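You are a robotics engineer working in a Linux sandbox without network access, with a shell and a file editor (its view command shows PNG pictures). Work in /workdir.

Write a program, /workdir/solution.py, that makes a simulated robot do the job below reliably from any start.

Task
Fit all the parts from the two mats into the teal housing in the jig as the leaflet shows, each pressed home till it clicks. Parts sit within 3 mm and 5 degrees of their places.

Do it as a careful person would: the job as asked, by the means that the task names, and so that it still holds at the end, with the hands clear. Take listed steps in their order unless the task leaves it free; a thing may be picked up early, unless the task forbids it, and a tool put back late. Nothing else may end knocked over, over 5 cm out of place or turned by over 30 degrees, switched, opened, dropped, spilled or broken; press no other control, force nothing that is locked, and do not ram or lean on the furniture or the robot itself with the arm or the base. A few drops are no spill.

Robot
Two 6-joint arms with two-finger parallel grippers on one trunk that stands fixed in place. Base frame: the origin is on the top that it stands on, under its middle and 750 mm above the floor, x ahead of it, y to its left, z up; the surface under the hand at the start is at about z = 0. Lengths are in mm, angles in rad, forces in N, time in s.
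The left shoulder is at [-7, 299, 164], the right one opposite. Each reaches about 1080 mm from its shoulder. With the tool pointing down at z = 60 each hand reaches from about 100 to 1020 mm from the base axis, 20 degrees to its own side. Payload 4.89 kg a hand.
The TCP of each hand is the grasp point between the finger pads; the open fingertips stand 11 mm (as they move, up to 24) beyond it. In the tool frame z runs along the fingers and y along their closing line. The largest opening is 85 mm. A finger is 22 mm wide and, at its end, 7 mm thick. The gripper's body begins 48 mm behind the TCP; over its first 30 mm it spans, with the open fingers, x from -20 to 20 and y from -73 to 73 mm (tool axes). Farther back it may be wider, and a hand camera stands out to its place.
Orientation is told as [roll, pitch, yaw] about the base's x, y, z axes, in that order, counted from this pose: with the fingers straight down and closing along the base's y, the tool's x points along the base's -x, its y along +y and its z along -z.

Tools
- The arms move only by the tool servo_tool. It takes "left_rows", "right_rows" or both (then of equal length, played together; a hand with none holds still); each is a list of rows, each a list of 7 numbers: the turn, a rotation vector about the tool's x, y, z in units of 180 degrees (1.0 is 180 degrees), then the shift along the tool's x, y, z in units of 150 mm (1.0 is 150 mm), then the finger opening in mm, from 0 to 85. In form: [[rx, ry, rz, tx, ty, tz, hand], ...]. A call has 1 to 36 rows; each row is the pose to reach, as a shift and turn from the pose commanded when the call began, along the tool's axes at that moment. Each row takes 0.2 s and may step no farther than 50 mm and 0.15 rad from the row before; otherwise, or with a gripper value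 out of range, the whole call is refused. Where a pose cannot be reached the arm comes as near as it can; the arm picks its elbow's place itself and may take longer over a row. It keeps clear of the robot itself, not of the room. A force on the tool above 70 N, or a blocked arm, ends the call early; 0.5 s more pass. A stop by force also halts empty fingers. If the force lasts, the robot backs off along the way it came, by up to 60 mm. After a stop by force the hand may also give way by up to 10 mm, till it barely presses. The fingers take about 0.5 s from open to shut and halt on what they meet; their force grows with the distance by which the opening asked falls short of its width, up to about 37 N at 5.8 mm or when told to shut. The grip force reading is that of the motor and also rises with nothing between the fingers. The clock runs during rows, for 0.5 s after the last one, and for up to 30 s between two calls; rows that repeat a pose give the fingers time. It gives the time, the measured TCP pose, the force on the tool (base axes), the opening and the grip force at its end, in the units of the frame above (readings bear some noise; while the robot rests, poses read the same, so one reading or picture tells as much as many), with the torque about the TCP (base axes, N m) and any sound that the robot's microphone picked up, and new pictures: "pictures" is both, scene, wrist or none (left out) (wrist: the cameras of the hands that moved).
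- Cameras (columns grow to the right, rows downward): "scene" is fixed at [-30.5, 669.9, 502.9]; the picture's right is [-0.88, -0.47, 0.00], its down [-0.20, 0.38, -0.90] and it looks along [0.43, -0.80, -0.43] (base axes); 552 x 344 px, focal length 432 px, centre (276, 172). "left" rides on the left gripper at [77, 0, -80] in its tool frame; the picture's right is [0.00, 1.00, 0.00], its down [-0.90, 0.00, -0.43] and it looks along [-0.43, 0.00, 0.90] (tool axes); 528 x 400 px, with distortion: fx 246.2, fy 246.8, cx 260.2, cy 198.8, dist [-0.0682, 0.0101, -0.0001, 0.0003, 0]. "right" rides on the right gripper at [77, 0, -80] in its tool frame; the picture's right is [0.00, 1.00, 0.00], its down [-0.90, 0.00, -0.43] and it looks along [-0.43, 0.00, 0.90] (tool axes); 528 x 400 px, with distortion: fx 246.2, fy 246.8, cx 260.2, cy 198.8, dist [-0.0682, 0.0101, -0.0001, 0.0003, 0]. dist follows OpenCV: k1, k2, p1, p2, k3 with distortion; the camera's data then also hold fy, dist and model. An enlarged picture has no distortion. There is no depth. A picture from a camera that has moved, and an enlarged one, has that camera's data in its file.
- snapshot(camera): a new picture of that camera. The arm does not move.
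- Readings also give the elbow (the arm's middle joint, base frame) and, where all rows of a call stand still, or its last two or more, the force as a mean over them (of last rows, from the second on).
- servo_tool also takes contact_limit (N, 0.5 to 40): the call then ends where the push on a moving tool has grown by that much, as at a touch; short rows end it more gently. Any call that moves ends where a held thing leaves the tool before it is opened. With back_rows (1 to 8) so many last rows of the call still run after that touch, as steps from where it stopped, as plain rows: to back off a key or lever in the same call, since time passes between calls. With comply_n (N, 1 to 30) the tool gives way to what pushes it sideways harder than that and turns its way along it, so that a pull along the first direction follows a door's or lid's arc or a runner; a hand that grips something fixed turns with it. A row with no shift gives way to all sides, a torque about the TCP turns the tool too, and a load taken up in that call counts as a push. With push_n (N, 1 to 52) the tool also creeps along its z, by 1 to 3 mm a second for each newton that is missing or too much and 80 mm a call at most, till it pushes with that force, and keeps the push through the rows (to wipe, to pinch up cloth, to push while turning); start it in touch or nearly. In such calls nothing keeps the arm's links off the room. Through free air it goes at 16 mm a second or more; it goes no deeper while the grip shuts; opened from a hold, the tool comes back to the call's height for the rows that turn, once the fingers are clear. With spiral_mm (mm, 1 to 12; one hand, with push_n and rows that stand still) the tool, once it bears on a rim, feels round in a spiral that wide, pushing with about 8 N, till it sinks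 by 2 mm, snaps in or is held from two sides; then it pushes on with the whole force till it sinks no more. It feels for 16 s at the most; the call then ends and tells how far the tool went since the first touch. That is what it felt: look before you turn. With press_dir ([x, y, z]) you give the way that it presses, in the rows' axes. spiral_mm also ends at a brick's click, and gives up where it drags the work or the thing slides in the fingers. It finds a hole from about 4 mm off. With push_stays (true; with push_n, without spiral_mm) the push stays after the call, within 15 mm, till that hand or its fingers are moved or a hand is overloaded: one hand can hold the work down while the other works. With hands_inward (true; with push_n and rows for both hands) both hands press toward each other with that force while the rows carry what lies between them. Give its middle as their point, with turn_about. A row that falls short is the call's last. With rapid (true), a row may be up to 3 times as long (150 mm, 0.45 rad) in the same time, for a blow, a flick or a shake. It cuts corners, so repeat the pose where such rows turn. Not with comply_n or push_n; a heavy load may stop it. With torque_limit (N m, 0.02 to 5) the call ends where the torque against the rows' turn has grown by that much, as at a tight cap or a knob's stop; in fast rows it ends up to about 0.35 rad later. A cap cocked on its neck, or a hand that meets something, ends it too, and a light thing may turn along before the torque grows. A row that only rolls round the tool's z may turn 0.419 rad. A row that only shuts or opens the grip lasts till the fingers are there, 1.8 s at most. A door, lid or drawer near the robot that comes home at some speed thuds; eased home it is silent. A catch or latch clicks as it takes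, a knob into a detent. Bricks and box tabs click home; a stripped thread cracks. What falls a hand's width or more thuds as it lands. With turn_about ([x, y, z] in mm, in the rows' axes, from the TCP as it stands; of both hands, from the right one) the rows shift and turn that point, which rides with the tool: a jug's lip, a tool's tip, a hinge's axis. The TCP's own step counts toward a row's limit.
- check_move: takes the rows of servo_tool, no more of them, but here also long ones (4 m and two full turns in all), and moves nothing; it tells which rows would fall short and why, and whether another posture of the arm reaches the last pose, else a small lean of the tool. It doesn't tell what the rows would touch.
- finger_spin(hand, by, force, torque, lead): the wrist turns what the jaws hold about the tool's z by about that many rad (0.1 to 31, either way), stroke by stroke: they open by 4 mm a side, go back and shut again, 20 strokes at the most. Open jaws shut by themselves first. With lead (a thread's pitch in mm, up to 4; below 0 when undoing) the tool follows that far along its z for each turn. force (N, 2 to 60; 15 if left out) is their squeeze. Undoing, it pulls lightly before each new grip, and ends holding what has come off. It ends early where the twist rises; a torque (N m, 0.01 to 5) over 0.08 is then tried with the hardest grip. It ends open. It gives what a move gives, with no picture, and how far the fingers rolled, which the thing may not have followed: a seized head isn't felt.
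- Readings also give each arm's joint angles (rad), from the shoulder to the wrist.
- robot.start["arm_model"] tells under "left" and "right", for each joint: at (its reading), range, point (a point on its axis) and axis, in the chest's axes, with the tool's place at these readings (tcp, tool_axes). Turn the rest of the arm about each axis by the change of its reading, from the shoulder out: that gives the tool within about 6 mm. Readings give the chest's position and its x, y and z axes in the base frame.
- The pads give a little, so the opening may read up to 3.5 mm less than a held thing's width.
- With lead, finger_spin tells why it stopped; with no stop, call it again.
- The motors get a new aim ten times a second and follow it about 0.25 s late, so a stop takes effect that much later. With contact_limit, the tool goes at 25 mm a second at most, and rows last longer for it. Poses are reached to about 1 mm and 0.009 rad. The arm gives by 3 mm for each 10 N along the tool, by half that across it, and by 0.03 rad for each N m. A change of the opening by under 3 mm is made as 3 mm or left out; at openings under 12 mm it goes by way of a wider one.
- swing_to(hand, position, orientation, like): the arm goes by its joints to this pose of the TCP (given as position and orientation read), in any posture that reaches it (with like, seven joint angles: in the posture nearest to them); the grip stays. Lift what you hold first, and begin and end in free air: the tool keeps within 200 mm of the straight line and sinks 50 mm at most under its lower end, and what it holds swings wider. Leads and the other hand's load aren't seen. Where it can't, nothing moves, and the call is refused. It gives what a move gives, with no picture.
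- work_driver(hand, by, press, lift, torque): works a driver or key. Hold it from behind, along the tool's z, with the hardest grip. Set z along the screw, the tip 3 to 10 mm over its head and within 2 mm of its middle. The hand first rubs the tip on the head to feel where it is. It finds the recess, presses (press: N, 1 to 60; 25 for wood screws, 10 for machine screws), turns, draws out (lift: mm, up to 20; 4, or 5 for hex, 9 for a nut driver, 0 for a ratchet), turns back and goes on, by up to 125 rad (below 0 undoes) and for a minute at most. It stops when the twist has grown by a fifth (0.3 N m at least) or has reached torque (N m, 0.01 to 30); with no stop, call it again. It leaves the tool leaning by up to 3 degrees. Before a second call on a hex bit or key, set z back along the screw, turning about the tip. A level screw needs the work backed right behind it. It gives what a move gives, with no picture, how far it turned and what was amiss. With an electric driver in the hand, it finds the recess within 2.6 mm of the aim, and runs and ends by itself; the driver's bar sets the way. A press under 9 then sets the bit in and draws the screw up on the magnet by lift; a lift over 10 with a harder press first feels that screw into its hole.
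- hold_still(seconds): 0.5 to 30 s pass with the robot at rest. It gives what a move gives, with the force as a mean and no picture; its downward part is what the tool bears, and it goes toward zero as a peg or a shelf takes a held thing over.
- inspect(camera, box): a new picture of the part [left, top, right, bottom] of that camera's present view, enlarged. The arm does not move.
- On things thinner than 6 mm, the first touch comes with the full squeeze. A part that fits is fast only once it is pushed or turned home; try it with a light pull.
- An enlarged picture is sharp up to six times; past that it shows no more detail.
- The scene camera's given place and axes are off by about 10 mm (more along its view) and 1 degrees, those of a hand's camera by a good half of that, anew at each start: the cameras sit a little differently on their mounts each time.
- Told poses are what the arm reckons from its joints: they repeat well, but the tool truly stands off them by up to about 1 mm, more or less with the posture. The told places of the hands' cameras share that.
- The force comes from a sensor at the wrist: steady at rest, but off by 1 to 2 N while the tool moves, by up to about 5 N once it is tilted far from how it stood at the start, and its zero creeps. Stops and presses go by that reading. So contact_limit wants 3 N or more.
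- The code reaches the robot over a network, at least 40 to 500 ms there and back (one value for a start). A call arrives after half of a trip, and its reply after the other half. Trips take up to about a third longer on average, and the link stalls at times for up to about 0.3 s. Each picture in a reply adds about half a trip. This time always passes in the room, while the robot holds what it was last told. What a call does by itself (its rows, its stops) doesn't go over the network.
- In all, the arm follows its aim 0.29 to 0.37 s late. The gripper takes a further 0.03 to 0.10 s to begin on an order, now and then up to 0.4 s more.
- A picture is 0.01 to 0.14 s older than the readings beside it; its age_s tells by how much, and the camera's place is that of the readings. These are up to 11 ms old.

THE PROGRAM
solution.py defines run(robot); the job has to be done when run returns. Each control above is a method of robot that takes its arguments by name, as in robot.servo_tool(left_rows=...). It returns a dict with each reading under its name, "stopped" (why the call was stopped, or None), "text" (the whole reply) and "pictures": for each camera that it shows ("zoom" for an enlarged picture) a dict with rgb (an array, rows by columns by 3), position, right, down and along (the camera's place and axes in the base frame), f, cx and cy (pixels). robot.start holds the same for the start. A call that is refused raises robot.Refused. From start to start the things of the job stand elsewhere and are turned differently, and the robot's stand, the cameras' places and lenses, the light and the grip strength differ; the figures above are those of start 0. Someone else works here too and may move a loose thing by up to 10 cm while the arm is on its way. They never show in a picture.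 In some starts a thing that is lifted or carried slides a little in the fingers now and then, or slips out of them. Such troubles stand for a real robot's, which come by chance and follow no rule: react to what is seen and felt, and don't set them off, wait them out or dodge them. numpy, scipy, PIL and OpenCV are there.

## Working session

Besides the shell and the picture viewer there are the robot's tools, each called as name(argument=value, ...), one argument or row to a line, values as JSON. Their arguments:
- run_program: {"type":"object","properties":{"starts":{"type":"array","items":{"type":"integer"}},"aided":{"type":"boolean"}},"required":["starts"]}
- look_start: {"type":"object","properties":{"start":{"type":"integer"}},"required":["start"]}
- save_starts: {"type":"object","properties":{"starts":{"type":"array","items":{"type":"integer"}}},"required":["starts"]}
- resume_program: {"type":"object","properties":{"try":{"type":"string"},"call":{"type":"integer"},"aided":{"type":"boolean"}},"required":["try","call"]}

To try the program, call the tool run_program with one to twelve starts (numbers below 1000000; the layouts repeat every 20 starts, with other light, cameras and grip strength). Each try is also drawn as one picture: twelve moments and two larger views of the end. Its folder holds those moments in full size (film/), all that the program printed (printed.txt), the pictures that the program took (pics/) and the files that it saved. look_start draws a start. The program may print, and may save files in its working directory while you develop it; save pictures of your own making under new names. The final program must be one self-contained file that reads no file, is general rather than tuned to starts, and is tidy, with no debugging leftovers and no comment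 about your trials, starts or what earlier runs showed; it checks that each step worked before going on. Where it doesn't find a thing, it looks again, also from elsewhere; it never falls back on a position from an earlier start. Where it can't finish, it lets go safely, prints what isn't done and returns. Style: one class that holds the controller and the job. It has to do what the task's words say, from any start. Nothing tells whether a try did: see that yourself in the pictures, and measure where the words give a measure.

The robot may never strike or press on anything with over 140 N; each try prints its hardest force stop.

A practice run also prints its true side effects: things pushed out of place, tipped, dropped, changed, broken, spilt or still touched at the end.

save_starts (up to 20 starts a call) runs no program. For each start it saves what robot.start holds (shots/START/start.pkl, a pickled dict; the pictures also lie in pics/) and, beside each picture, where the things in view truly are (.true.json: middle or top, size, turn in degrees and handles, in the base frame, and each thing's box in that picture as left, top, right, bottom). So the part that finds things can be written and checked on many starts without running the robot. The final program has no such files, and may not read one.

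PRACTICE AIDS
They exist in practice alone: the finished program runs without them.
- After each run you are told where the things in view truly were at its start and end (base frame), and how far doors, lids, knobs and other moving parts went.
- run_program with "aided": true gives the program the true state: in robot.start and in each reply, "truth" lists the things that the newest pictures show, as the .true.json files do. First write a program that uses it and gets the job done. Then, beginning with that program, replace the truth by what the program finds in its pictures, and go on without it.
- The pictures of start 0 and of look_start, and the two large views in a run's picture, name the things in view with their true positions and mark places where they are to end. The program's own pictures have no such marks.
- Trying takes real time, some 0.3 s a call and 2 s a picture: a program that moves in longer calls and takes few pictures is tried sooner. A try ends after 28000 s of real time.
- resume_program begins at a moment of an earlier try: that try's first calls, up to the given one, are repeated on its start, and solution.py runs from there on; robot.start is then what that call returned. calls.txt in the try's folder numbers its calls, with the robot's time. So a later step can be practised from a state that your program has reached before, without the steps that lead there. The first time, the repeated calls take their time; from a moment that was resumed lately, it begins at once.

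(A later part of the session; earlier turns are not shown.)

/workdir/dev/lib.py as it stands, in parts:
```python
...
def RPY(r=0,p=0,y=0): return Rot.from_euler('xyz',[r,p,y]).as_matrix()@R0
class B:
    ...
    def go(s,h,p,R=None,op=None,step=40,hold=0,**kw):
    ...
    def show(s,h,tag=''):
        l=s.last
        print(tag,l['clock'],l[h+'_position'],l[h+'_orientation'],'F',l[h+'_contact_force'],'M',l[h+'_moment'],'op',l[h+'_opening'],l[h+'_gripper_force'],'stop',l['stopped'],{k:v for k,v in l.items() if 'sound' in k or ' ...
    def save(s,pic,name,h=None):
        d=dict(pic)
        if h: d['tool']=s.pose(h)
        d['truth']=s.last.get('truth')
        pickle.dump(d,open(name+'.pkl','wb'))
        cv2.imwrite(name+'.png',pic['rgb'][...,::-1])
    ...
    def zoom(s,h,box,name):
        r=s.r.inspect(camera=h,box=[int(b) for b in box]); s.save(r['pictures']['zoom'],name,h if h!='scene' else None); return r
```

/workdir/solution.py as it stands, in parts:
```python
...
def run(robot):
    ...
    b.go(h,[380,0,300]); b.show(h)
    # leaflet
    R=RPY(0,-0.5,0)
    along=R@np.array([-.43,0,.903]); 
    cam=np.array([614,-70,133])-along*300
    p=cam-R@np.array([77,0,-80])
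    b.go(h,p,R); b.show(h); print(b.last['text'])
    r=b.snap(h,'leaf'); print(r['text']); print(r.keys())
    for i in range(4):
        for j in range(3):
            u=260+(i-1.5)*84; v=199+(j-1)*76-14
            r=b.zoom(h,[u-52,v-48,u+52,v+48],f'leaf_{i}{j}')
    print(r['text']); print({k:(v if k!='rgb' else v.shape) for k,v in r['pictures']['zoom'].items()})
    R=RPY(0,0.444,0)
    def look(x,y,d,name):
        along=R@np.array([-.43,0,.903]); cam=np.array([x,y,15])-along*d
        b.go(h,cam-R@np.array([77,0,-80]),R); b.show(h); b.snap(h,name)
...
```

View /workdir/dev/a.png

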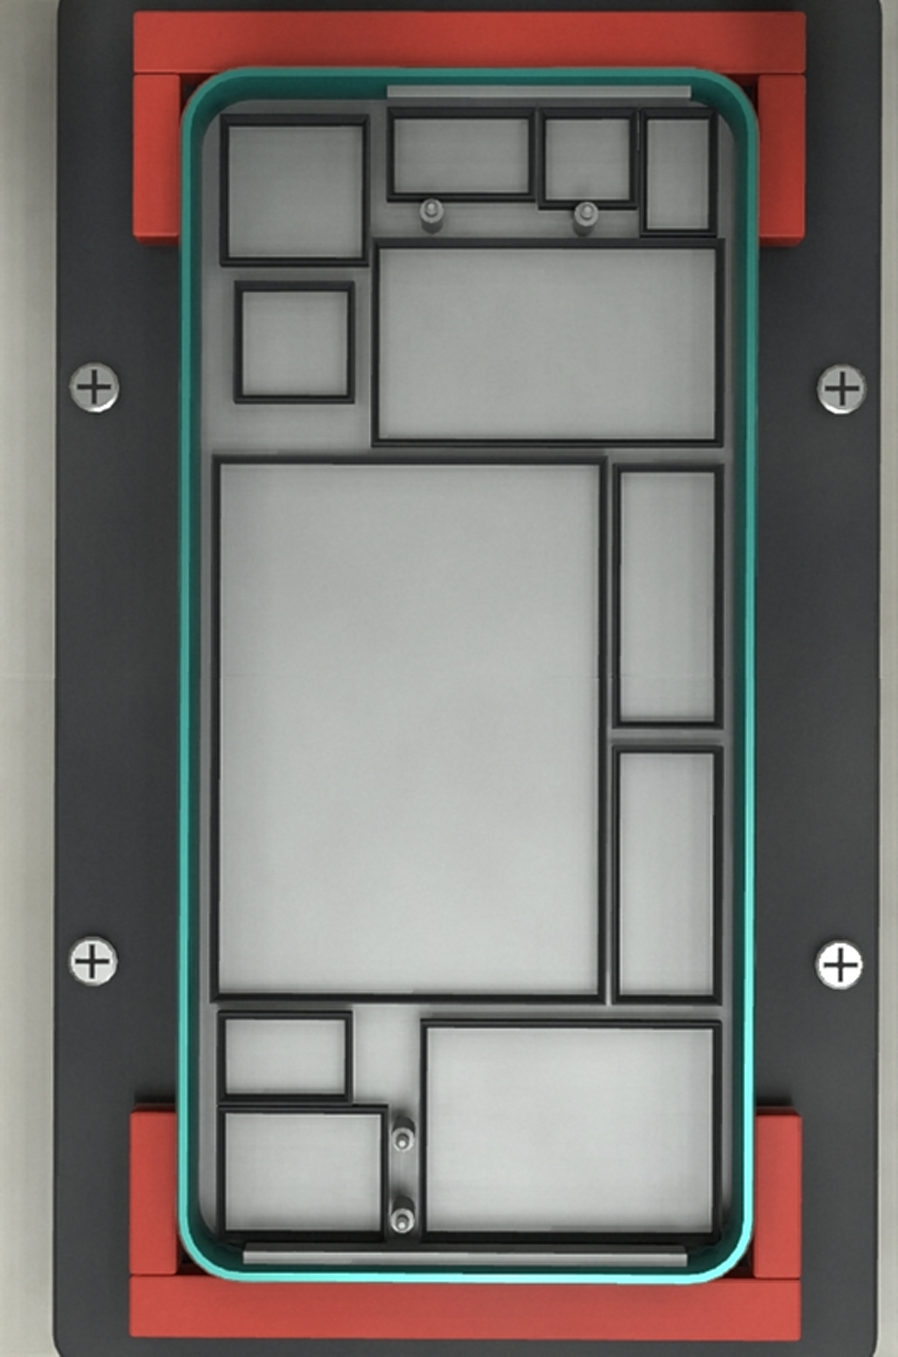

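View /workdir/dev/b.png

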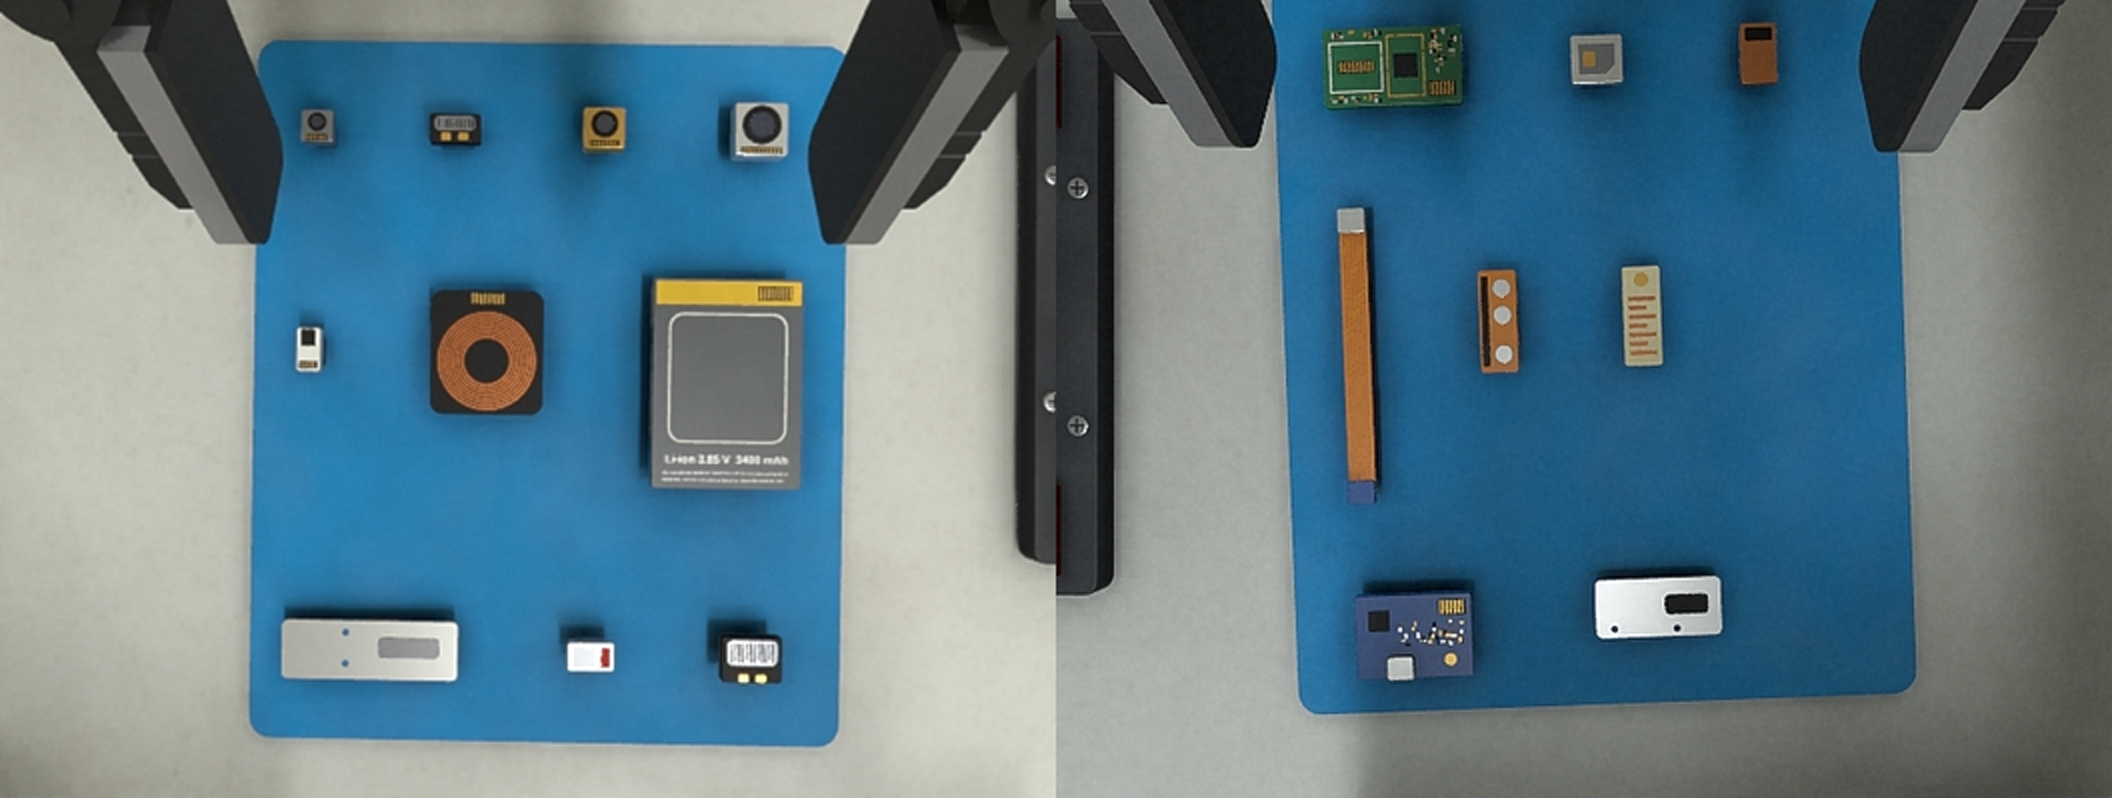

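```bash
cd /workdir; cat dev/lib.py > solution.py; cat >> solution.py <<'E'
CAM=np.array([77,0,-80.]); AL=np.array([-.43,0,.903])
def run(robot):
    b=B(robot)
    h='left'
    b.go(h,[380,340,200]); b.go(h,[380,340,40],op=0,hold=3)
    for op in [0,12,20,30,40,55,70,85]:
        b.go(h,[380,340,32],op=op,hold=4); b.show(h,'up')
        z=11+13*np.sqrt(1-(op/85)**2) 
        b.go(h,[380,340,z+4],hold=1)
        b.go(h,[380,340,z-8],step=0.5,contact_limit=4); b.show(h,f'touch {op}')
        if op in(0,20): print(b.last['text'])
        b.last=robot.hold_still(seconds=.6); b.show(h,'  held')
        b.go(h,[380,340,32])
    # oblique looks at the housing
    def look(tgt,R,d,name,w=50,at=(260,199)):
        al=R@AL; cam=np.array(tgt)-al*d
        b.go(h,cam-R@CAM,R,hold=2); b.show(h,name); b.zoom(h,[at[0]-w,at[1]-w*.75,at[0]+w,at[1]+w*.75],name)
    b.go(h,[380,200,150])
    look([365,-70,15],RPY(0,-.35,0),200,'h_a')
    look([250,-70,15],RPY(0,.44,0),160,'h_b',60)
    look([365,-70,15],RPY(0,.44,0),160,'h_c',60)
    look([308,-70,15],RPY(0,.44,0),160,'h_d',60)
    b.go(h,[308,0,150],RPY(0,0,-np.pi/2))
    look([365,-70,15],RPY(0,-.35,-np.pi/2),200,'h_e')
    look([250,-70,15],RPY(0,-.35,-np.pi/2),200,'h_f')
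    look([362,114,10],RPY(0,-.7,-np.pi/2),200,'m_a')
    look([280,140,10],RPY(0,-.7,-np.pi/2),230,'m_b',70)
    b.go(h,[330,100,200],RPY(0,0,-np.pi/2))
    b.go(h,[330,-50,200],RPY(0,0,-np.pi/2),op=20)
    h='right'
    b.go(h,[330,-300,280],RPY(0,0,np.pi/2))
    look([330,-50,195],RPY(0,-np.pi/2+.444,np.pi/2),220,'f_20',60)
    b.go('left',[330,-50,200],op=0,hold=4);  b.zoom(h,[200,154,320,244],'f_0')
    b.go('left',[330,-50,200],RPY(0,0,0),op=20,hold=4);  b.zoom(h,[200,154,320,244],'f_side')
E
```

```text
(no output)
```

run_program(
  starts=[0],
)

```text
start 0: the program ran to its end; ended at 114 s after 69 calls; force stops 0; side effects: none; picture: runs/004_start0/film.png
truly, at the start (base frame, mm): main camera middle [362.0, 87.0, 15.0], turned -91.0 degrees; wide-angle camera middle [362.0, 141.0, 14.0], turned -91.0 degrees; earpiece speaker middle [363.0, 193.0, 14.0], turned -91.0 degrees; selfie camera middle [363.0, 241.0, 14.0], turned -91.0 degrees; headphone socket middle [285.0, 244.0, 14.0], turned -91.0 degrees; mainboard middle [388.0, -229.0, 13.0], turned -88.0 degrees; battery pack middle [274.0, 98.0, 14.0], turned -91.0 degrees; side key module middle [304.0, -264.0, 13.0], turned -88.0 degrees; aerial module middle [306.0, -312.0, 13.0], turned -88.0 degrees; buzzer motor middle [178.0, 145.0, 13.0], turned -91.0 degrees; loudspeaker middle [178.0, 89.0, 14.0], turned -91.0 degrees; charging board middle [198.0, -237.0, 14.0], turned -88.0 degrees; card reader middle [391.0, -296.0, 12.0], turned -88.0 degrees; shield can middle [393.0, -350.0, 12.0], turned -88.0 degrees; charging coil middle [285.0, 182.0, 12.0], turned -91.0 degrees; link board middle [292.0, -217.0, 12.0], turned -88.0 degrees
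truly, at the end (base frame, mm): main camera middle [362.0, 87.0, 15.0], turned -91.0 degrees; wide-angle camera middle [362.0, 141.0, 14.0], turned -91.0 degrees; earpiece speaker middle [363.0, 193.0, 14.0], turned -91.0 degrees; selfie camera middle [363.0, 241.0, 14.0], turned -91.0 degrees; headphone socket middle [285.0, 244.0, 14.0], turned -91.0 degrees; mainboard middle [388.0, -229.0, 13.0], turned -88.0 degrees; battery pack middle [274.0, 98.0, 14.0], turned -91.0 degrees; side key module middle [304.0, -264.0, 13.0], turned -88.0 degrees; aerial module middle [306.0, -312.0, 13.0], turned -88.0 degrees; buzzer motor middle [178.0, 145.0, 13.0], turned -91.0 degrees; loudspeaker middle [178.0, 89.0, 14.0], turned -91.0 degrees; charging board middle [198.0, -237.0, 14.0], turned -88.0 degrees; card reader middle [391.0, -296.0, 12.0], turned -88.0 degrees; shield can middle [393.0, -350.0, 12.0], turned -88.0 degrees; charging coil middle [285.0, 182.0, 12.0], turned -91.0 degrees; link board middle [292.0, -217.0, 12.0], turned -88.0 degrees
 stop None {}
touch 55 53.6 [379.8, 340.0, 19.7] [0.002, 0.0, 0.0] F [0.2, -0.1, 1.5] M [0.01, -0.01, 0.0] op 54.8 0.4 stop stopped in row 13 (left hand): the force on the tool changed by as much as was asked; the commanded pose now lies on the row's line, as far along as the tool got {}
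  held 54.9 [379.8, 340.0, 19.7] [0.002, 0.0, 0.0] F [0.1, -0.3, 1.3] M [0.04, -0.02, 0.01] op 54.8 0.1 stop None {}
up 57.8 [379.5, 339.9, 32.3] [0.002, 0.0, 0.0] F [-0.1, -0.4, -0.5] M [0.06, -0.05, -0.02] op 70.0 0.0 stop None {}
touch 70 62.8 [380.0, 340.1, 16.0] [0.002, 0.0, 0.0] F [-0.3, -0.1, 0.7] M [0.0, -0.08, 0.0] op 70.0 0.6 stop stopped in row 16 (left hand): the force on the tool changed by as much as was asked; the commanded pose now lies on the row's line, as far along as the tool got {}
  held 64.1 [380.0, 340.1, 16.0] [0.002, 0.0, 0.0] F [0.0, -0.1, 0.7] M [0.0, 0.0, 0.0] op 70.0 0.5 stop None {}
up 67.0 [379.8, 339.9, 32.1] [0.002, -0.002, 0.0] F [-0.3, 0.1, -0.4] M [-0.01, -0.05, -0.02] op 84.8 0.1 stop None {}
touch 85 71.7 [379.8, 339.9, 10.6] [0.0, 0.0, 0.0] F [-0.1, -0.1, 1.5] M [0.0, -0.08, 0.0] op 85.2 0.0 stop stopped in row 14 (left hand): the force on the tool changed by as much as was asked; the commanded pose now lies on the row's line, as far along as the tool got {}
  held 73.0 [379.8, 339.9, 10.6] [0.0, 0.0, 0.0] F [0.1, -0.4, 1.2] M [0.02, -0.05, 0.0] op 85.2 0.5 stop None {}
h_a 78.2 [321.9, -70.3, 106.0] [0.0, -0.351, 0.0] F [0.4, -0.3, -0.2] M [0.1, 0.03, 0.03] op 84.8 0.1 stop None {}
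h_b 81.1 [285.8, -70.3, 70.0] [0.0, 0.438, -0.002] F [-0.6, 0.7, 0.8] M [-0.14, -0.14, 0.07] op 84.8 0.1 stop None {}
h_c 83.1 [400.3, -69.7, 69.6] [0.0, 0.438, -0.002] F [-1.0, 0.4, -0.2] M [-0.11, -0.12, 0.04] op 84.8 0.1 stop None {}
h_d 85.0 [343.2, -70.0, 69.3] [0.0, 0.438, -0.002] F [-0.2, 0.2, 0.1] M [-0.06, -0.05, 0.01] op 84.8 0.0 stop None {}
h_e 90.4 [365.2, -27.4, 106.7] [0.004, -0.347, -1.573] F [-0.1, -0.3, -0.3] M [0.0, -0.01, -0.03] op 84.8 0.0 stop None {}
h_f 92.5 [250.2, -27.4, 106.2] [-0.002, -0.351, -1.571] F [0.2, -0.7, 0.0] M [0.09, 0.01, -0.03] op 84.8 0.0 stop None {}
m_a 95.3 [362.2, 185.6, 81.0] [-0.003, -0.702, -1.567] F [0.2, -1.0, -1.3] M [-0.04, 0.01, -0.04] op 84.8 0.0 stop None {}
m_b 97.0 [284.1, 236.0, 93.5] [0.003, -0.703, -1.569] F [0.9, -1.1, -1.7] M [-0.03, 0.1, -0.1] op 84.8 0.0 stop None {}
f_20 107.1 [330.5, -165.0, 230.5] [-0.002, -1.126, 1.569] F [-1.5, -1.9, 1.0] M [0.02, -0.05, -0.25] op 85.2 0.0 stop None {}
```

```bash
cd /workdir/runs/004_start0; grep -E "^(touch|  held)" printed.txt | cut -c1-130; python3 -c "
import cv2,numpy as np,glob
f=lambda n: cv2.imread(n+'.png')[::-1,::-1]
m=np.vstack([np.hstack([f('h_a'),f('h_e'),f('h_f')]),np.hstack([f('m_a'),f('m_b'),f('h_c')]),np.hstack([f('f_20'),f('f_0'),f('f_side')])]); cv2.imwrite('/workdir/dev/a.png',m)
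"
```

```text
touch 0 10.6 [379.9, 339.9, 23.6] [0.002, 0.0, 0.0] F [0.0, -0.8, 0.3] M [0.1, 0.02, 0.02] op 0.0 25.8 stop stopped in row 12 (lef
  held 11.9 [379.9, 339.9, 23.6] [0.002, 0.0, 0.0] F [-0.2, -0.2, 0.1] M [0.02, -0.01, 0.02] op 0.0 25.9 stop None {}
touch 12 19.2 [380.1, 339.9, 24.1] [0.002, 0.0, 0.0] F [-0.1, -0.6, 0.7] M [0.07, -0.03, 0.0] op 12.0 0.0 stop stopped in row 13 (
  held 20.5 [380.1, 339.9, 24.1] [0.002, 0.0, 0.0] F [-0.2, -0.9, 0.5] M [0.12, -0.05, 0.0] op 12.0 0.0 stop None {}
touch 20 28.1 [380.1, 339.8, 23.9] [0.002, 0.0, 0.0] F [0.1, -0.3, 0.5] M [0.03, -0.03, 0.0] op 19.9 0.1 stop stopped in row 13 (l
  held 29.3 [380.1, 339.8, 23.9] [0.002, 0.0, 0.0] F [0.0, -0.3, 0.5] M [0.04, -0.04, 0.01] op 19.9 0.0 stop None {}
touch 30 36.8 [379.9, 340.2, 23.4] [0.002, 0.0, 0.0] F [-0.3, 0.2, 1.3] M [-0.05, -0.1, 0.01] op 30.0 0.1 stop stopped in row 13 (
  held 38.0 [379.8, 340.2, 23.4] [0.002, 0.0, 0.0] F [-0.4, 0.1, 1.2] M [-0.04, -0.1, 0.0] op 30.0 0.0 stop None {}
touch 40 45.0 [380.0, 340.2, 22.3] [0.002, 0.0, 0.0] F [-0.3, -0.1, 1.1] M [0.01, -0.04, 0.0] op 40.0 0.0 stop stopped in row 11 (
  held 46.3 [380.0, 340.2, 22.3] [0.002, 0.0, 0.0] F [-0.5, 0.3, 0.8] M [-0.05, -0.07, 0.0] op 40.0 0.0 stop None {}
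touch 55 53.6 [379.8, 340.0, 19.7] [0.002, 0.0, 0.0] F [0.2, -0.1, 1.5] M [0.01, -0.01, 0.0] op 54.8 0.4 stop stopped in row 13 (l
  held 54.9 [379.8, 340.0, 19.7] [0.002, 0.0, 0.0] F [0.1, -0.3, 1.3] M [0.04, -0.02, 0.01] op 54.8 0.1 stop None {}
touch 70 62.8 [380.0, 340.1, 16.0] [0.002, 0.0, 0.0] F [-0.3, -0.1, 0.7] M [0.0, -0.08, 0.0] op 70.0 0.6 stop stopped in row 16 (l
  held 64.1 [380.0, 340.1, 16.0] [0.002, 0.0, 0.0] F [0.0, -0.1, 0.7] M [0.0, 0.0, 0.0] op 70.0 0.5 stop None {}
touch 85 71.7 [379.8, 339.9, 10.6] [0.0, 0.0, 0.0] F [-0.1, -0.1, 1.5] M [0.0, -0.08, 0.0] op 85.2 0.0 stop stopped in row 14 (lef
  held 73.0 [379.8, 339.9, 10.6] [0.0, 0.0, 0.0] F [0.1, -0.4, 1.2] M [0.02, -0.05, 0.0] op 85.2 0.5 stop None {}
```

View /workdir/dev/a.png

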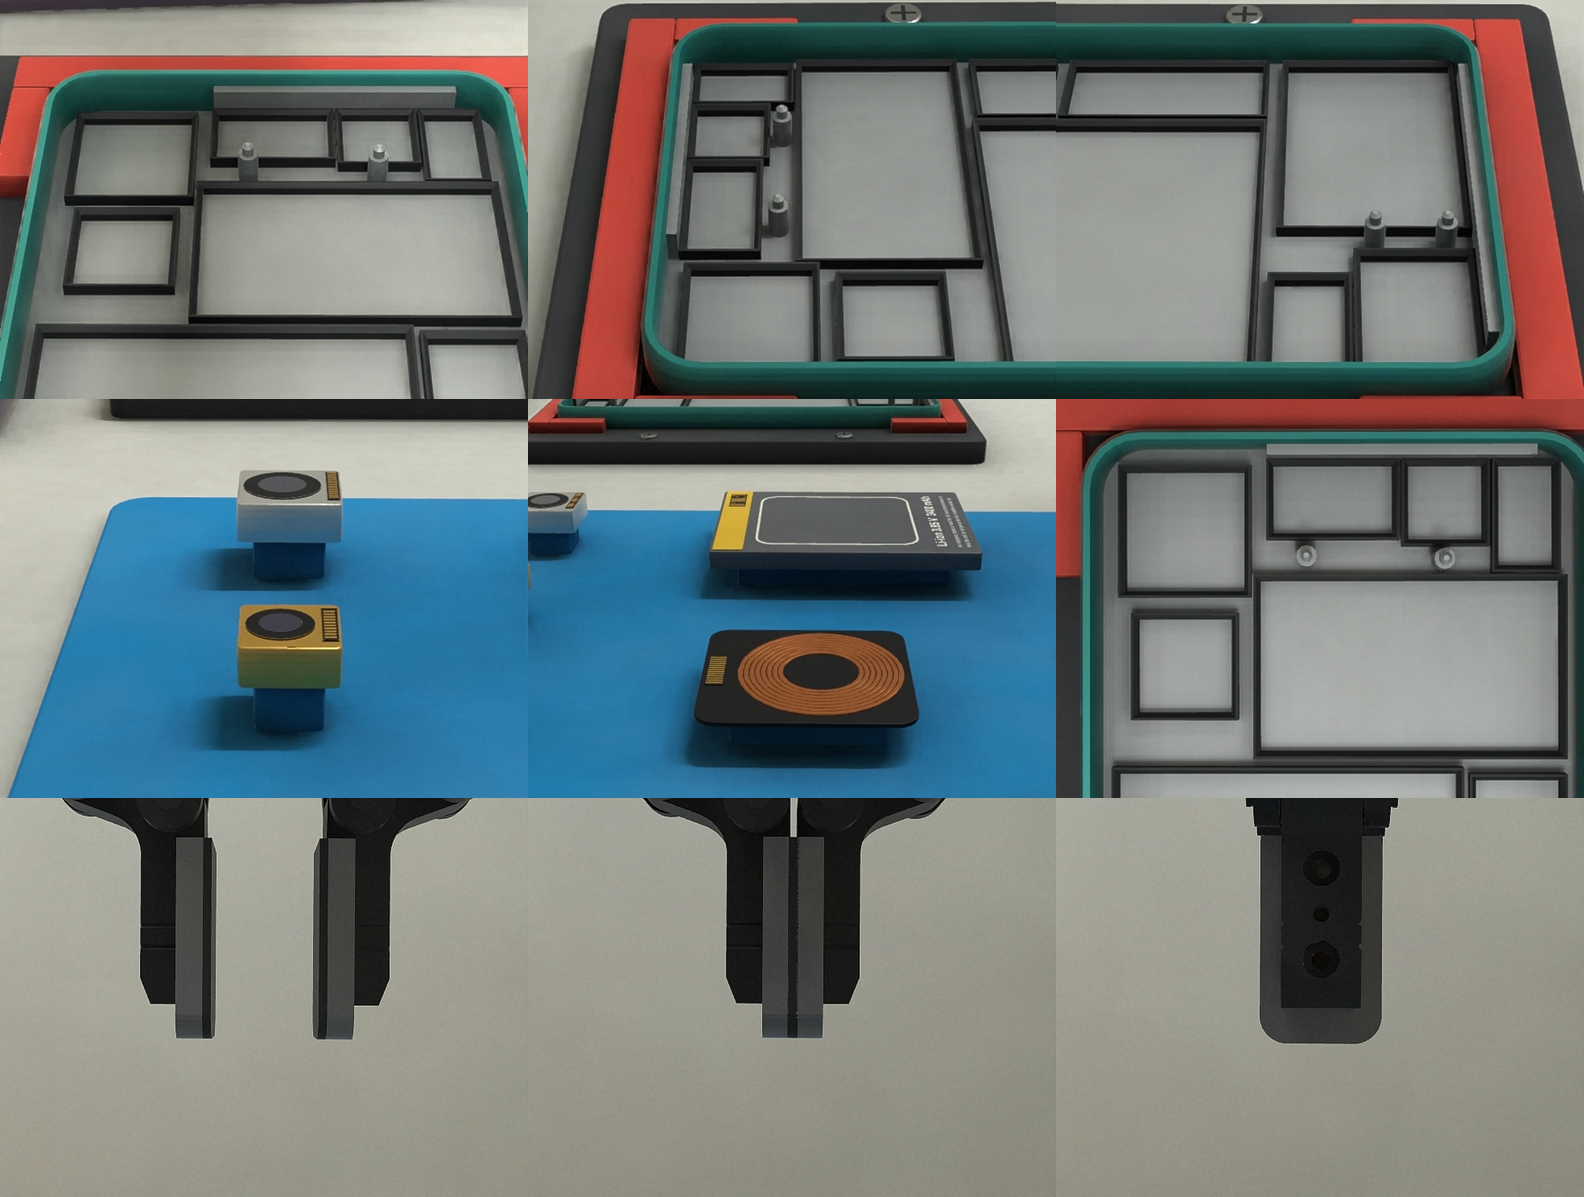

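```bash
cd /workdir; cat > dev/geo.py <<'E'
import numpy as np, cv2, pickle
from scipy.spatial.transform import Rotation as Rot
from scipy.ndimage import map_coordinates, gaussian_filter, gaussian_filter1d
from scipy.optimize import least_squares
def load(p): return pickle.load(open(p+'.pkl','rb'))
def camRT(d,cal=np.zeros(7)):
    R=np.array([d['right'],d['down'],d['along']]).T
    U,_,V=np.linalg.svd(R); R=U@V
    return np.array(d['position'])+R@cal[:3], R@Rot.from_rotvec(cal[3:6]).as_matrix()
def proj(d,P,cal=np.zeros(7)):
    t,R=camRT(d,cal); q=(P-t)@R
    return q[...,:2]/q[...,2:]*d['f']*(1+cal[6])+[d['cx'],d['cy']]
def ortho(d,x0,x1,y0,y1,z,s,cal=np.zeros(7)):
    X,Y=np.meshgrid(np.arange(x1,x0,-1/s),np.arange(y1,y0,-1/s),indexing='ij')
    uv=proj(d,np.stack([X,Y,X*0+z],-1),cal).astype(np.float32)
    return cv2.remap(d['rgb'],uv[...,0],uv[...,1],cv2.INTER_CUBIC)
E
cat > dev/fit1.py <<'E'
import sys; sys.path.insert(0,'dev')
from geo import *
np.set_printoptions(precision=2,suppress=True,linewidth=150)
V=[load('runs/003_start0/'+n) for n in ['hous_z','hous_z1','hous_z2','hous_z3']]+[load('runs/004_start0/h_'+n) for n in 'abcdef']
# pixel boxes (l,t,r,b) of pocket floors in the stitched picture
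px={'main':(228,126,362,258),'wide':(242,292,347,396),'ear':(395,119,530,194),'selfie':(545,119,630,201),'jack':(647,120,709,229),'mainboard':(381,249,715,439),'battery':(220,464,600,994),'side':(620,473,714,721),'aerial':(620,754,713,996),'buzzer':(226,1019,345,1095),'loud':(226,1113,381,1231),'charge':(428,1027,712,1232)}
s=7.12
P={n:np.array([(676-(t+b)/2)/s,(468-(l+r)/2)/s,(b-t)/s,(r-l)/s]) for n,(l,t,r,b) in px.items()}
names=list(P)
def edges(p,zf,zr,cam):
    cx,cy,sx,sy=p; out=[]
    for ax,sg in((0,1),(0,-1),(1,1),(1,-1)):
        c=np.array([cx,cy]); S=np.array([sx,sy]); n=np.zeros(3); n[ax]=-sg
        e=c[ax]+sg*S[ax]/2
        z=zf if (cam[ax]-e)*(-sg)>0 else zr
        for t in np.linspace(-.3,.3,5):
            q=np.zeros(3); q[ax]=e; q[1-ax]=c[1-ax]+t*S[1-ax]; q[2]=z
            out.append((q,n))
    return np.array([o[0] for o in out]),np.array([o[1] for o in out])
H=np.array([308,-70,0.])
def unpack(x): 
    return x[:7],x[7],x[8],x[9:57].reshape(12,4),x[57:].reshape(-1,3)
def model(x,i):
    cal,zf,zr,PP,dv=unpack(x); d=V[i]
    cam=camRT(d,cal)[0]-H
    E=[edges(p,zf,zr,cam) for p in PP]
    Q=np.vstack([e[0] for e in E])+H+dv[i]; N=np.vstack([e[1] for e in E])
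    T=np.cross(N,[0,0,1])
    uv=proj(d,Q,cal); t=proj(d,Q+T*.1,cal)-uv; n=np.c_[-t[:,1],t[:,0]]; n/=np.linalg.norm(n,axis=1)[:,None]
    n*=np.sign(((proj(d,Q+N*.1,cal)-uv)*n).sum(1))[:,None]
    return uv,n,Q
x=np.r_[np.zeros(7),11.5,13.5,np.concatenate([P[n] for n in names]),np.zeros(3*len(V))]
G=[gaussian_filter(np.log(d['rgb'].astype(float).mean(2)+15)*0+d['rgb'].astype(float).mean(2),.8) for d in V]
# coarse offsets by search
off=[]
for i,d in enumerate(V):
    uv,n,Q=model(x,i); best=[]
    for du in range(-40,41,1):
        for dv in range(-40,41,1):
            a=uv+[du,dv]; 
            f=lambda q: map_coordinates(G[i],q[:,::-1].T,order=1,mode='nearest')
            best.append(((f(a+1.5*n)-f(a-1.5*n)).sum(),du,dv))
    off.append(np.array(max(best)[1:])); print(i,max(best))
for it in range(6):
    obs=[]
    for i,d in enumerate(V):
        uv,n,Q=model(x,i)
        if it==0: uv=uv+off[i]
        ts=np.arange(-4,4.01,.25)
        q=uv[:,None]+ts[None,:,None]*n[:,None]
        pr=map_coordinates(G[i],[q[...,1],q[...,0]],order=3,mode='nearest')
        g=np.gradient(pr,axis=1); k=g.argmax(1).clip(1,len(ts)-2); r=np.arange(len(k))
        a,b,c=g[r,k-1],g[r,k],g[r,k+1]; dt=(.5*(a-c)/(a-2*b+c-1e-9)).clip(-1,1)*.25
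        ok=(uv[:,0]>5)&(uv[:,0]<522)&(uv[:,1]>5)&(uv[:,1]<393)&(b>2.5)
        obs.append((uv+(ts[k]+dt)[:,None]*n,n,ok))
    def res(x):
        r=[((model(x,i)[0]-o[0])*o[1]).sum(1)[o[2]] for i,o in enumerate(obs)]
        cal,zf,zr,PP,dv=unpack(x)
        return np.concatenate(r+[dv.ravel()*2,cal[:3]/5,cal[6:]*100])
    o=least_squares(res,x,loss='soft_l1',f_scale=.3,max_nfev=12,x_scale='jac'); x=o.x
    print(it,np.median(np.abs(o.fun)),x[:3],x[3:7]*1000,x[7:9])
cal,zf,zr,PP,dv=unpack(x)
for n,p in zip(names,PP): print(n,p)
print(dv)
np.save('dev/fit1.npy',x)
E
time python3 dev/fit1.py
```

```text
0 (np.float64(6762.368398901084), -5, 5)
1 (np.float64(5152.872018024676), -12, 11)
2 (np.float64(3196.0817956778274), -12, -3)
3 (np.float64(5611.0796733786865), -13, -8)
4 (np.float64(3937.9125828960828), -16, 1)
5 (np.float64(3990.6264490147782), -14, 5)
6 (np.float64(4996.576772366187), -13, -8)
7 (np.float64(2643.874111794479), -14, -6)
8 (np.float64(5892.225428081332), -36, 7)
9 (np.float64(3280.9871216209954), -26, 8)
0 1.5195278135474617 [ 0.77 -0.02 -0.2 ] [ 0.14  4.17 -0.57 -0.98] [11.62 13.53]
1 0.8022876969840498 [ 0.8  -0.03 -0.46] [ 0.19  4.38 -0.83 -2.32] [11.65 13.49]
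2 0.1917543396621745 [ 0.91 -0.11 -1.39] [ 0.49  4.99 -0.31 -6.16] [11.75 13.11]
3 0.09356079908489648 [ 0.94 -0.12 -2.13] [ 0.63  5.22 -0.84 -9.33] [11.71 13.08]
4 0.0762332838469248 [ 1.23 -0.37 -5.8 ] [ 3.    6.92 -1.11  0.55] [11.84 13.23]
5 0.0762762096118946 [ 2.33 -1.13 -6.09] [ 2.54  6.68 -1.09  0.56] [12.08 13.47]
main [65.94 24.16 18.58 18.6 ]
wide [44.92 24.16 14.56 14.59]
ear [70.93  1.11 10.56 18.6 ]
selfie [ 70.41 -16.42  11.55  11.59]
jack [ 68.41 -28.95  15.54   8.56]
mainboard [ 44.89 -10.89  26.59  46.66]
battery [-8.69  9.54 73.7  55.42]
side [  9.82 -27.67  34.62  13.09]
aerial [-28.71 -27.65  33.6   13.09]
buzzer [-54.24  27.11  10.56  20.36]
loud [-69.43  24.59  18.34  25.38]
charge [-64.29 -14.35  28.63  39.68]
[[-0.05 -0.09  0.1 ]
 [ 0.09  0.01  0.03]
 [ 0.06  0.02  0.05]
 [ 0.09  0.02  0.11]
 [ 0.02  0.1  -0.19]
 [ 0.04  0.1  -0.05]
 [-0.13 -0.02  0.15]
 [ 0.04  0.02  0.02]
 [-0.   -0.03 -0.09]
 [-2.67 -0.15 -0.36]]
real	0m33.526s
user	0m37.705s
sys	0m0.116s
```

```bash
cd /workdir; python3 - <<'E'
s=open('dev/fit1.py').read()
a=s.index('# coarse offsets'); b=s.index('for it in range(6)')
s=s[:a]+'''x=np.load('dev/fit1.npy'); x[57:]=0
PP=x[9:57].reshape(12,4)
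PP[6]=[-8.7,8.15,73.6,52.6]; PP[9]=[-54.24,25.2,10.6,16.6]; PP[10]=[-68.6,22.7,16.6,21.6]; PP[7,3]=12.8;PP[8,3]=12.8; PP[7,1]=PP[8,1]=-27.8
off=[np.zeros(2)]*10
'''+s[b:].replace('range(6)','range(4)').replace('fit1.npy','fit2.npy').replace('max_nfev=12','max_nfev=25')
s+='''
ims=[]
for i in [1,3,4,8,9,5]:
    im=cv2.resize(V[i]['rgb'][...,::-1],None,fx=1,fy=1).copy(); uv,n,Q=model(x,i)
    for p in uv: cv2.circle(im,(int(p[0]*16),int(p[1]*16)),16,(0,0,255),-1,cv2.LINE_AA,4)
    ims.append(im[::-1,::-1])
cv2.imwrite('dev/a.png',np.vstack([np.hstack(ims[:3]),np.hstack(ims[3:])]))
'''
open('dev/fit2.py','w').write(s)
E
time python3 dev/fit2.py
```

```text
0 0.0723405514181504 [ 2.2  -0.97 -6.02] [ 2.44  6.85 -1.04  1.9 ] [12.19 13.59]
1 0.07444843375771014 [ 2.17 -0.95 -6.06] [ 2.53  6.94 -1.04  2.05] [12.2 13.6]
2 0.07431162161183164 [ 2.17 -0.94 -6.03] [ 2.56  6.99 -1.05  1.88] [12.2  13.59]
3 0.07431593250529672 [ 2.17 -0.95 -6.06] [ 2.54  6.98 -1.05  2.04] [12.2 13.6]
main [65.98 24.03 18.54 18.56]
wide [45.   24.03 14.53 14.56]
ear [70.96  1.02 10.54 18.56]
selfie [ 70.44 -16.47  11.53  11.57]
jack [ 68.44 -28.97  15.51   8.55]
mainboard [ 44.97 -10.96  26.53  46.56]
battery [-8.49  8.07 73.52 52.58]
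side [  9.99 -27.7   34.53  13.06]
aerial [-28.48 -27.68  33.54  13.06]
buzzer [-53.94  25.1   10.54  16.58]
loud [-69.08  22.59  18.32  21.59]
charge [-63.98 -14.41  28.58  39.6 ]
[[-0.05 -0.09  0.09]
 [ 0.09  0.01  0.03]
 [ 0.06  0.02  0.04]
 [ 0.09  0.02  0.1 ]
 [ 0.02  0.1  -0.12]
 [-0.09  0.08 -0.09]
 [-0.01 -0.04  0.1 ]
 [ 0.04  0.02  0.02]
 [-0.15 -0.02 -0.03]
 [-0.01 -0.1  -0.26]]
real	0m22.870s
user	0m26.028s
sys	0m0.088s
```

View /workdir/dev/a.png

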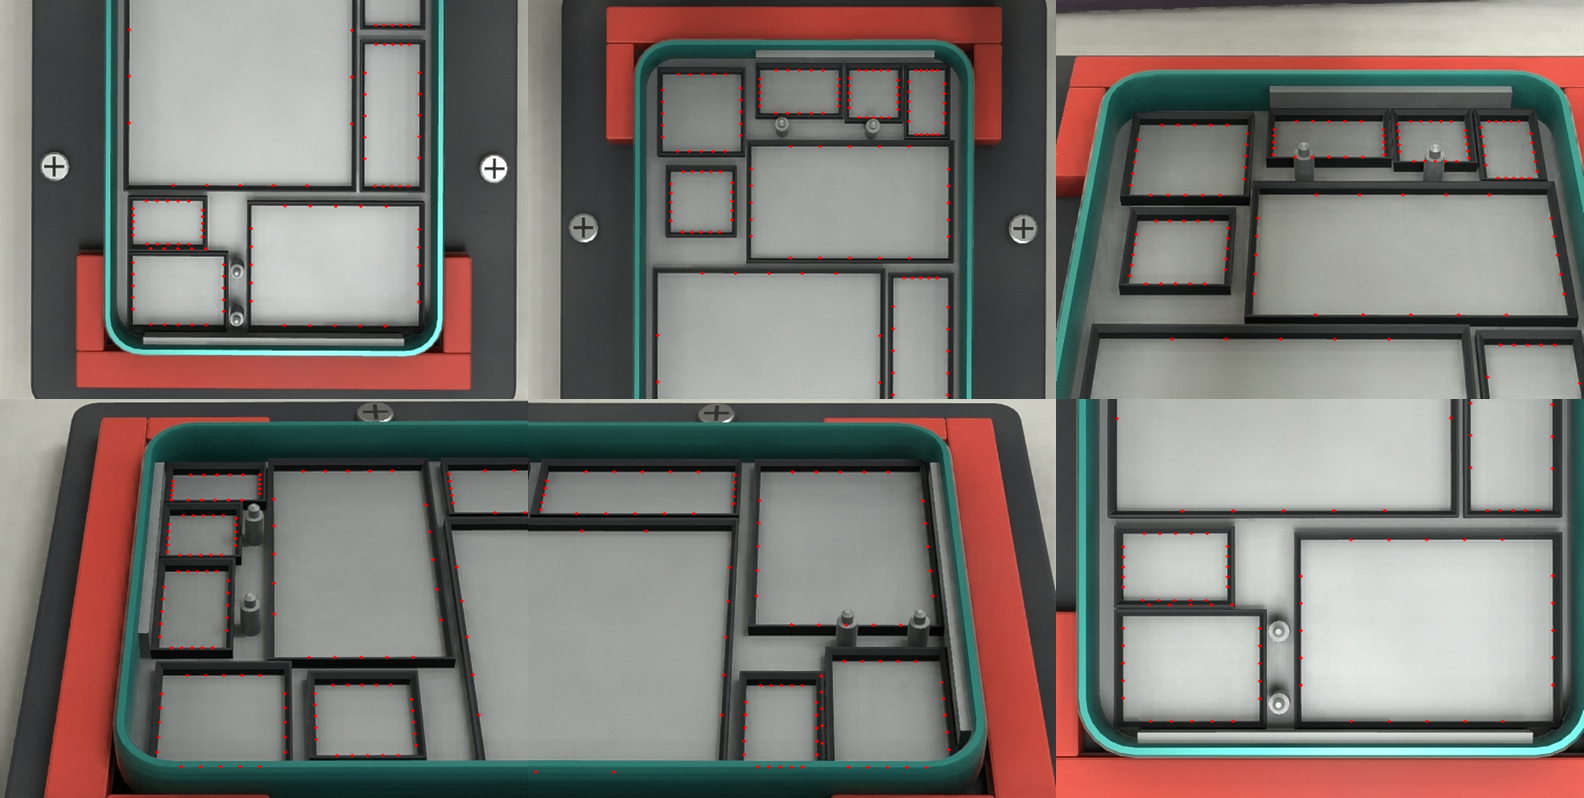

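```bash
cd /workdir; cat > dev/parts0.py <<'E'
import sys; sys.path.insert(0,'dev')
from geo import *
import json
np.set_printoptions(precision=2,suppress=True,linewidth=150)
cal=np.load('dev/fit2.npy')[:7]
d=load('runs/003_start0/matL_z')
T={t['name']:t for t in json.load(open('shots/0/pics/000_scene.true.json'))['things']}
T['long']={'centre':[177,236,12],'size':[62,21,2],'foot_top_z':[11,13]}
for n,t in T.items():
    c=t['centre']
    if c[1]<0: continue
    z=t['foot_top_z'][1]; sy,sx,_=t['size']; s=8
    im=ortho(d,c[0]-sx/2-8,c[0]+sx/2+8,c[1]-sy/2-8,c[1]+sy/2+8,z,s,cal).astype(float)
    blue=(im[...,2]-im[...,0])/(im[...,2]+im[...,0]+10)
    m=(blue<.3).astype(np.uint8); m=cv2.morphologyEx(m,cv2.MORPH_OPEN,np.ones((5,5)))
    cs=cv2.findContours(m,cv2.RETR_EXTERNAL,cv2.CHAIN_APPROX_NONE)[0]; cc=max(cs,key=cv2.contourArea)
    (u,v),(a,b),an=cv2.minAreaRect(cc)
    print(n,np.array([c[0]+sx/2+8-v/s,c[1]+sy/2+8-u/s,a/s,b/s,an]))
E
python3 dev/parts0.py
```

```text
main camera [359.56  87.69  19.88  19.88  90.  ]
wide-angle camera [360.   141.5   16.5   15.75  90.  ]
earpiece speaker [360.94 193.12  10.12  17.5   90.  ]
selfie camera [361.62 241.12  12.25  12.    90.  ]
headphone socket [283.88 243.94  16.25   9.88  90.  ]
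battery pack [272.2   98.85  53.39  73.84   0.75]
buzzer motor [177.25 145.5   12.    17.25  90.  ]
loudspeaker [176.19  90.13  21.95  17.84   1.91]
charging coil [283.19 182.13  39.25  43.87   0.  ]
long [177.95 225.93  57.75  22.48   0.36]
```

```bash
cd /workdir; cat > dev/rim.py <<'E'
import sys; sys.path.insert(0,'dev')
from geo import *
np.set_printoptions(precision=2,suppress=True,linewidth=150)
cal=np.load('dev/fit2.npy')[:7]
def grid(im,x0,x1,y0,y1,s,st=5):
    im=im[...,::-1].copy()
    for x in range(int(np.ceil(x0/st))*st,int(x1)+1,st):
        v=int(round((x1-x)*s)); cv2.line(im,(0,v),(12,v),(0,255,255),1); cv2.putText(im,str(x),(13,v+4),0,.35,(0,255,255),1)
    for y in range(int(np.ceil(y0/st))*st,int(y1)+1,st):
        u=int(round((y1-y)*s)); cv2.line(im,(u,0),(u,12),(0,255,255),1); cv2.putText(im,str(y),(u-10,24),0,.35,(0,255,255),1)
    return im
out=[]
for n,x0,x1 in(('c',45,90),('b',-90,-45)):
    d=load('runs/004_start0/h_'+n)
    row=[grid(ortho(d,308+x0,308+x1,-70-45,-70+45,z,10,cal),x0,x1,-45,45,10) for z in (20.2,17.5)]
    out.append(np.hstack(row))
    im=ortho(d,308+x0,308+x1,-70-45,-70+45,20.2,20,cal).astype(float)
    t=(im[...,1]-im[...,0])>25
    r=np.where(t[:,900])[0]; print(x1-r.min()/20,x1-r.max()/20)
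    r=np.where(t[450])[0]; print(45-r.min()/20,45-r.max()/20)
cv2.imwrite('dev/a.png',np.vstack(out))
E
python3 dev/rim.py
```

```text
80.4 78.65
38.45 -36.400000000000006
-80.8 -82.7
38.7 -37.05
```

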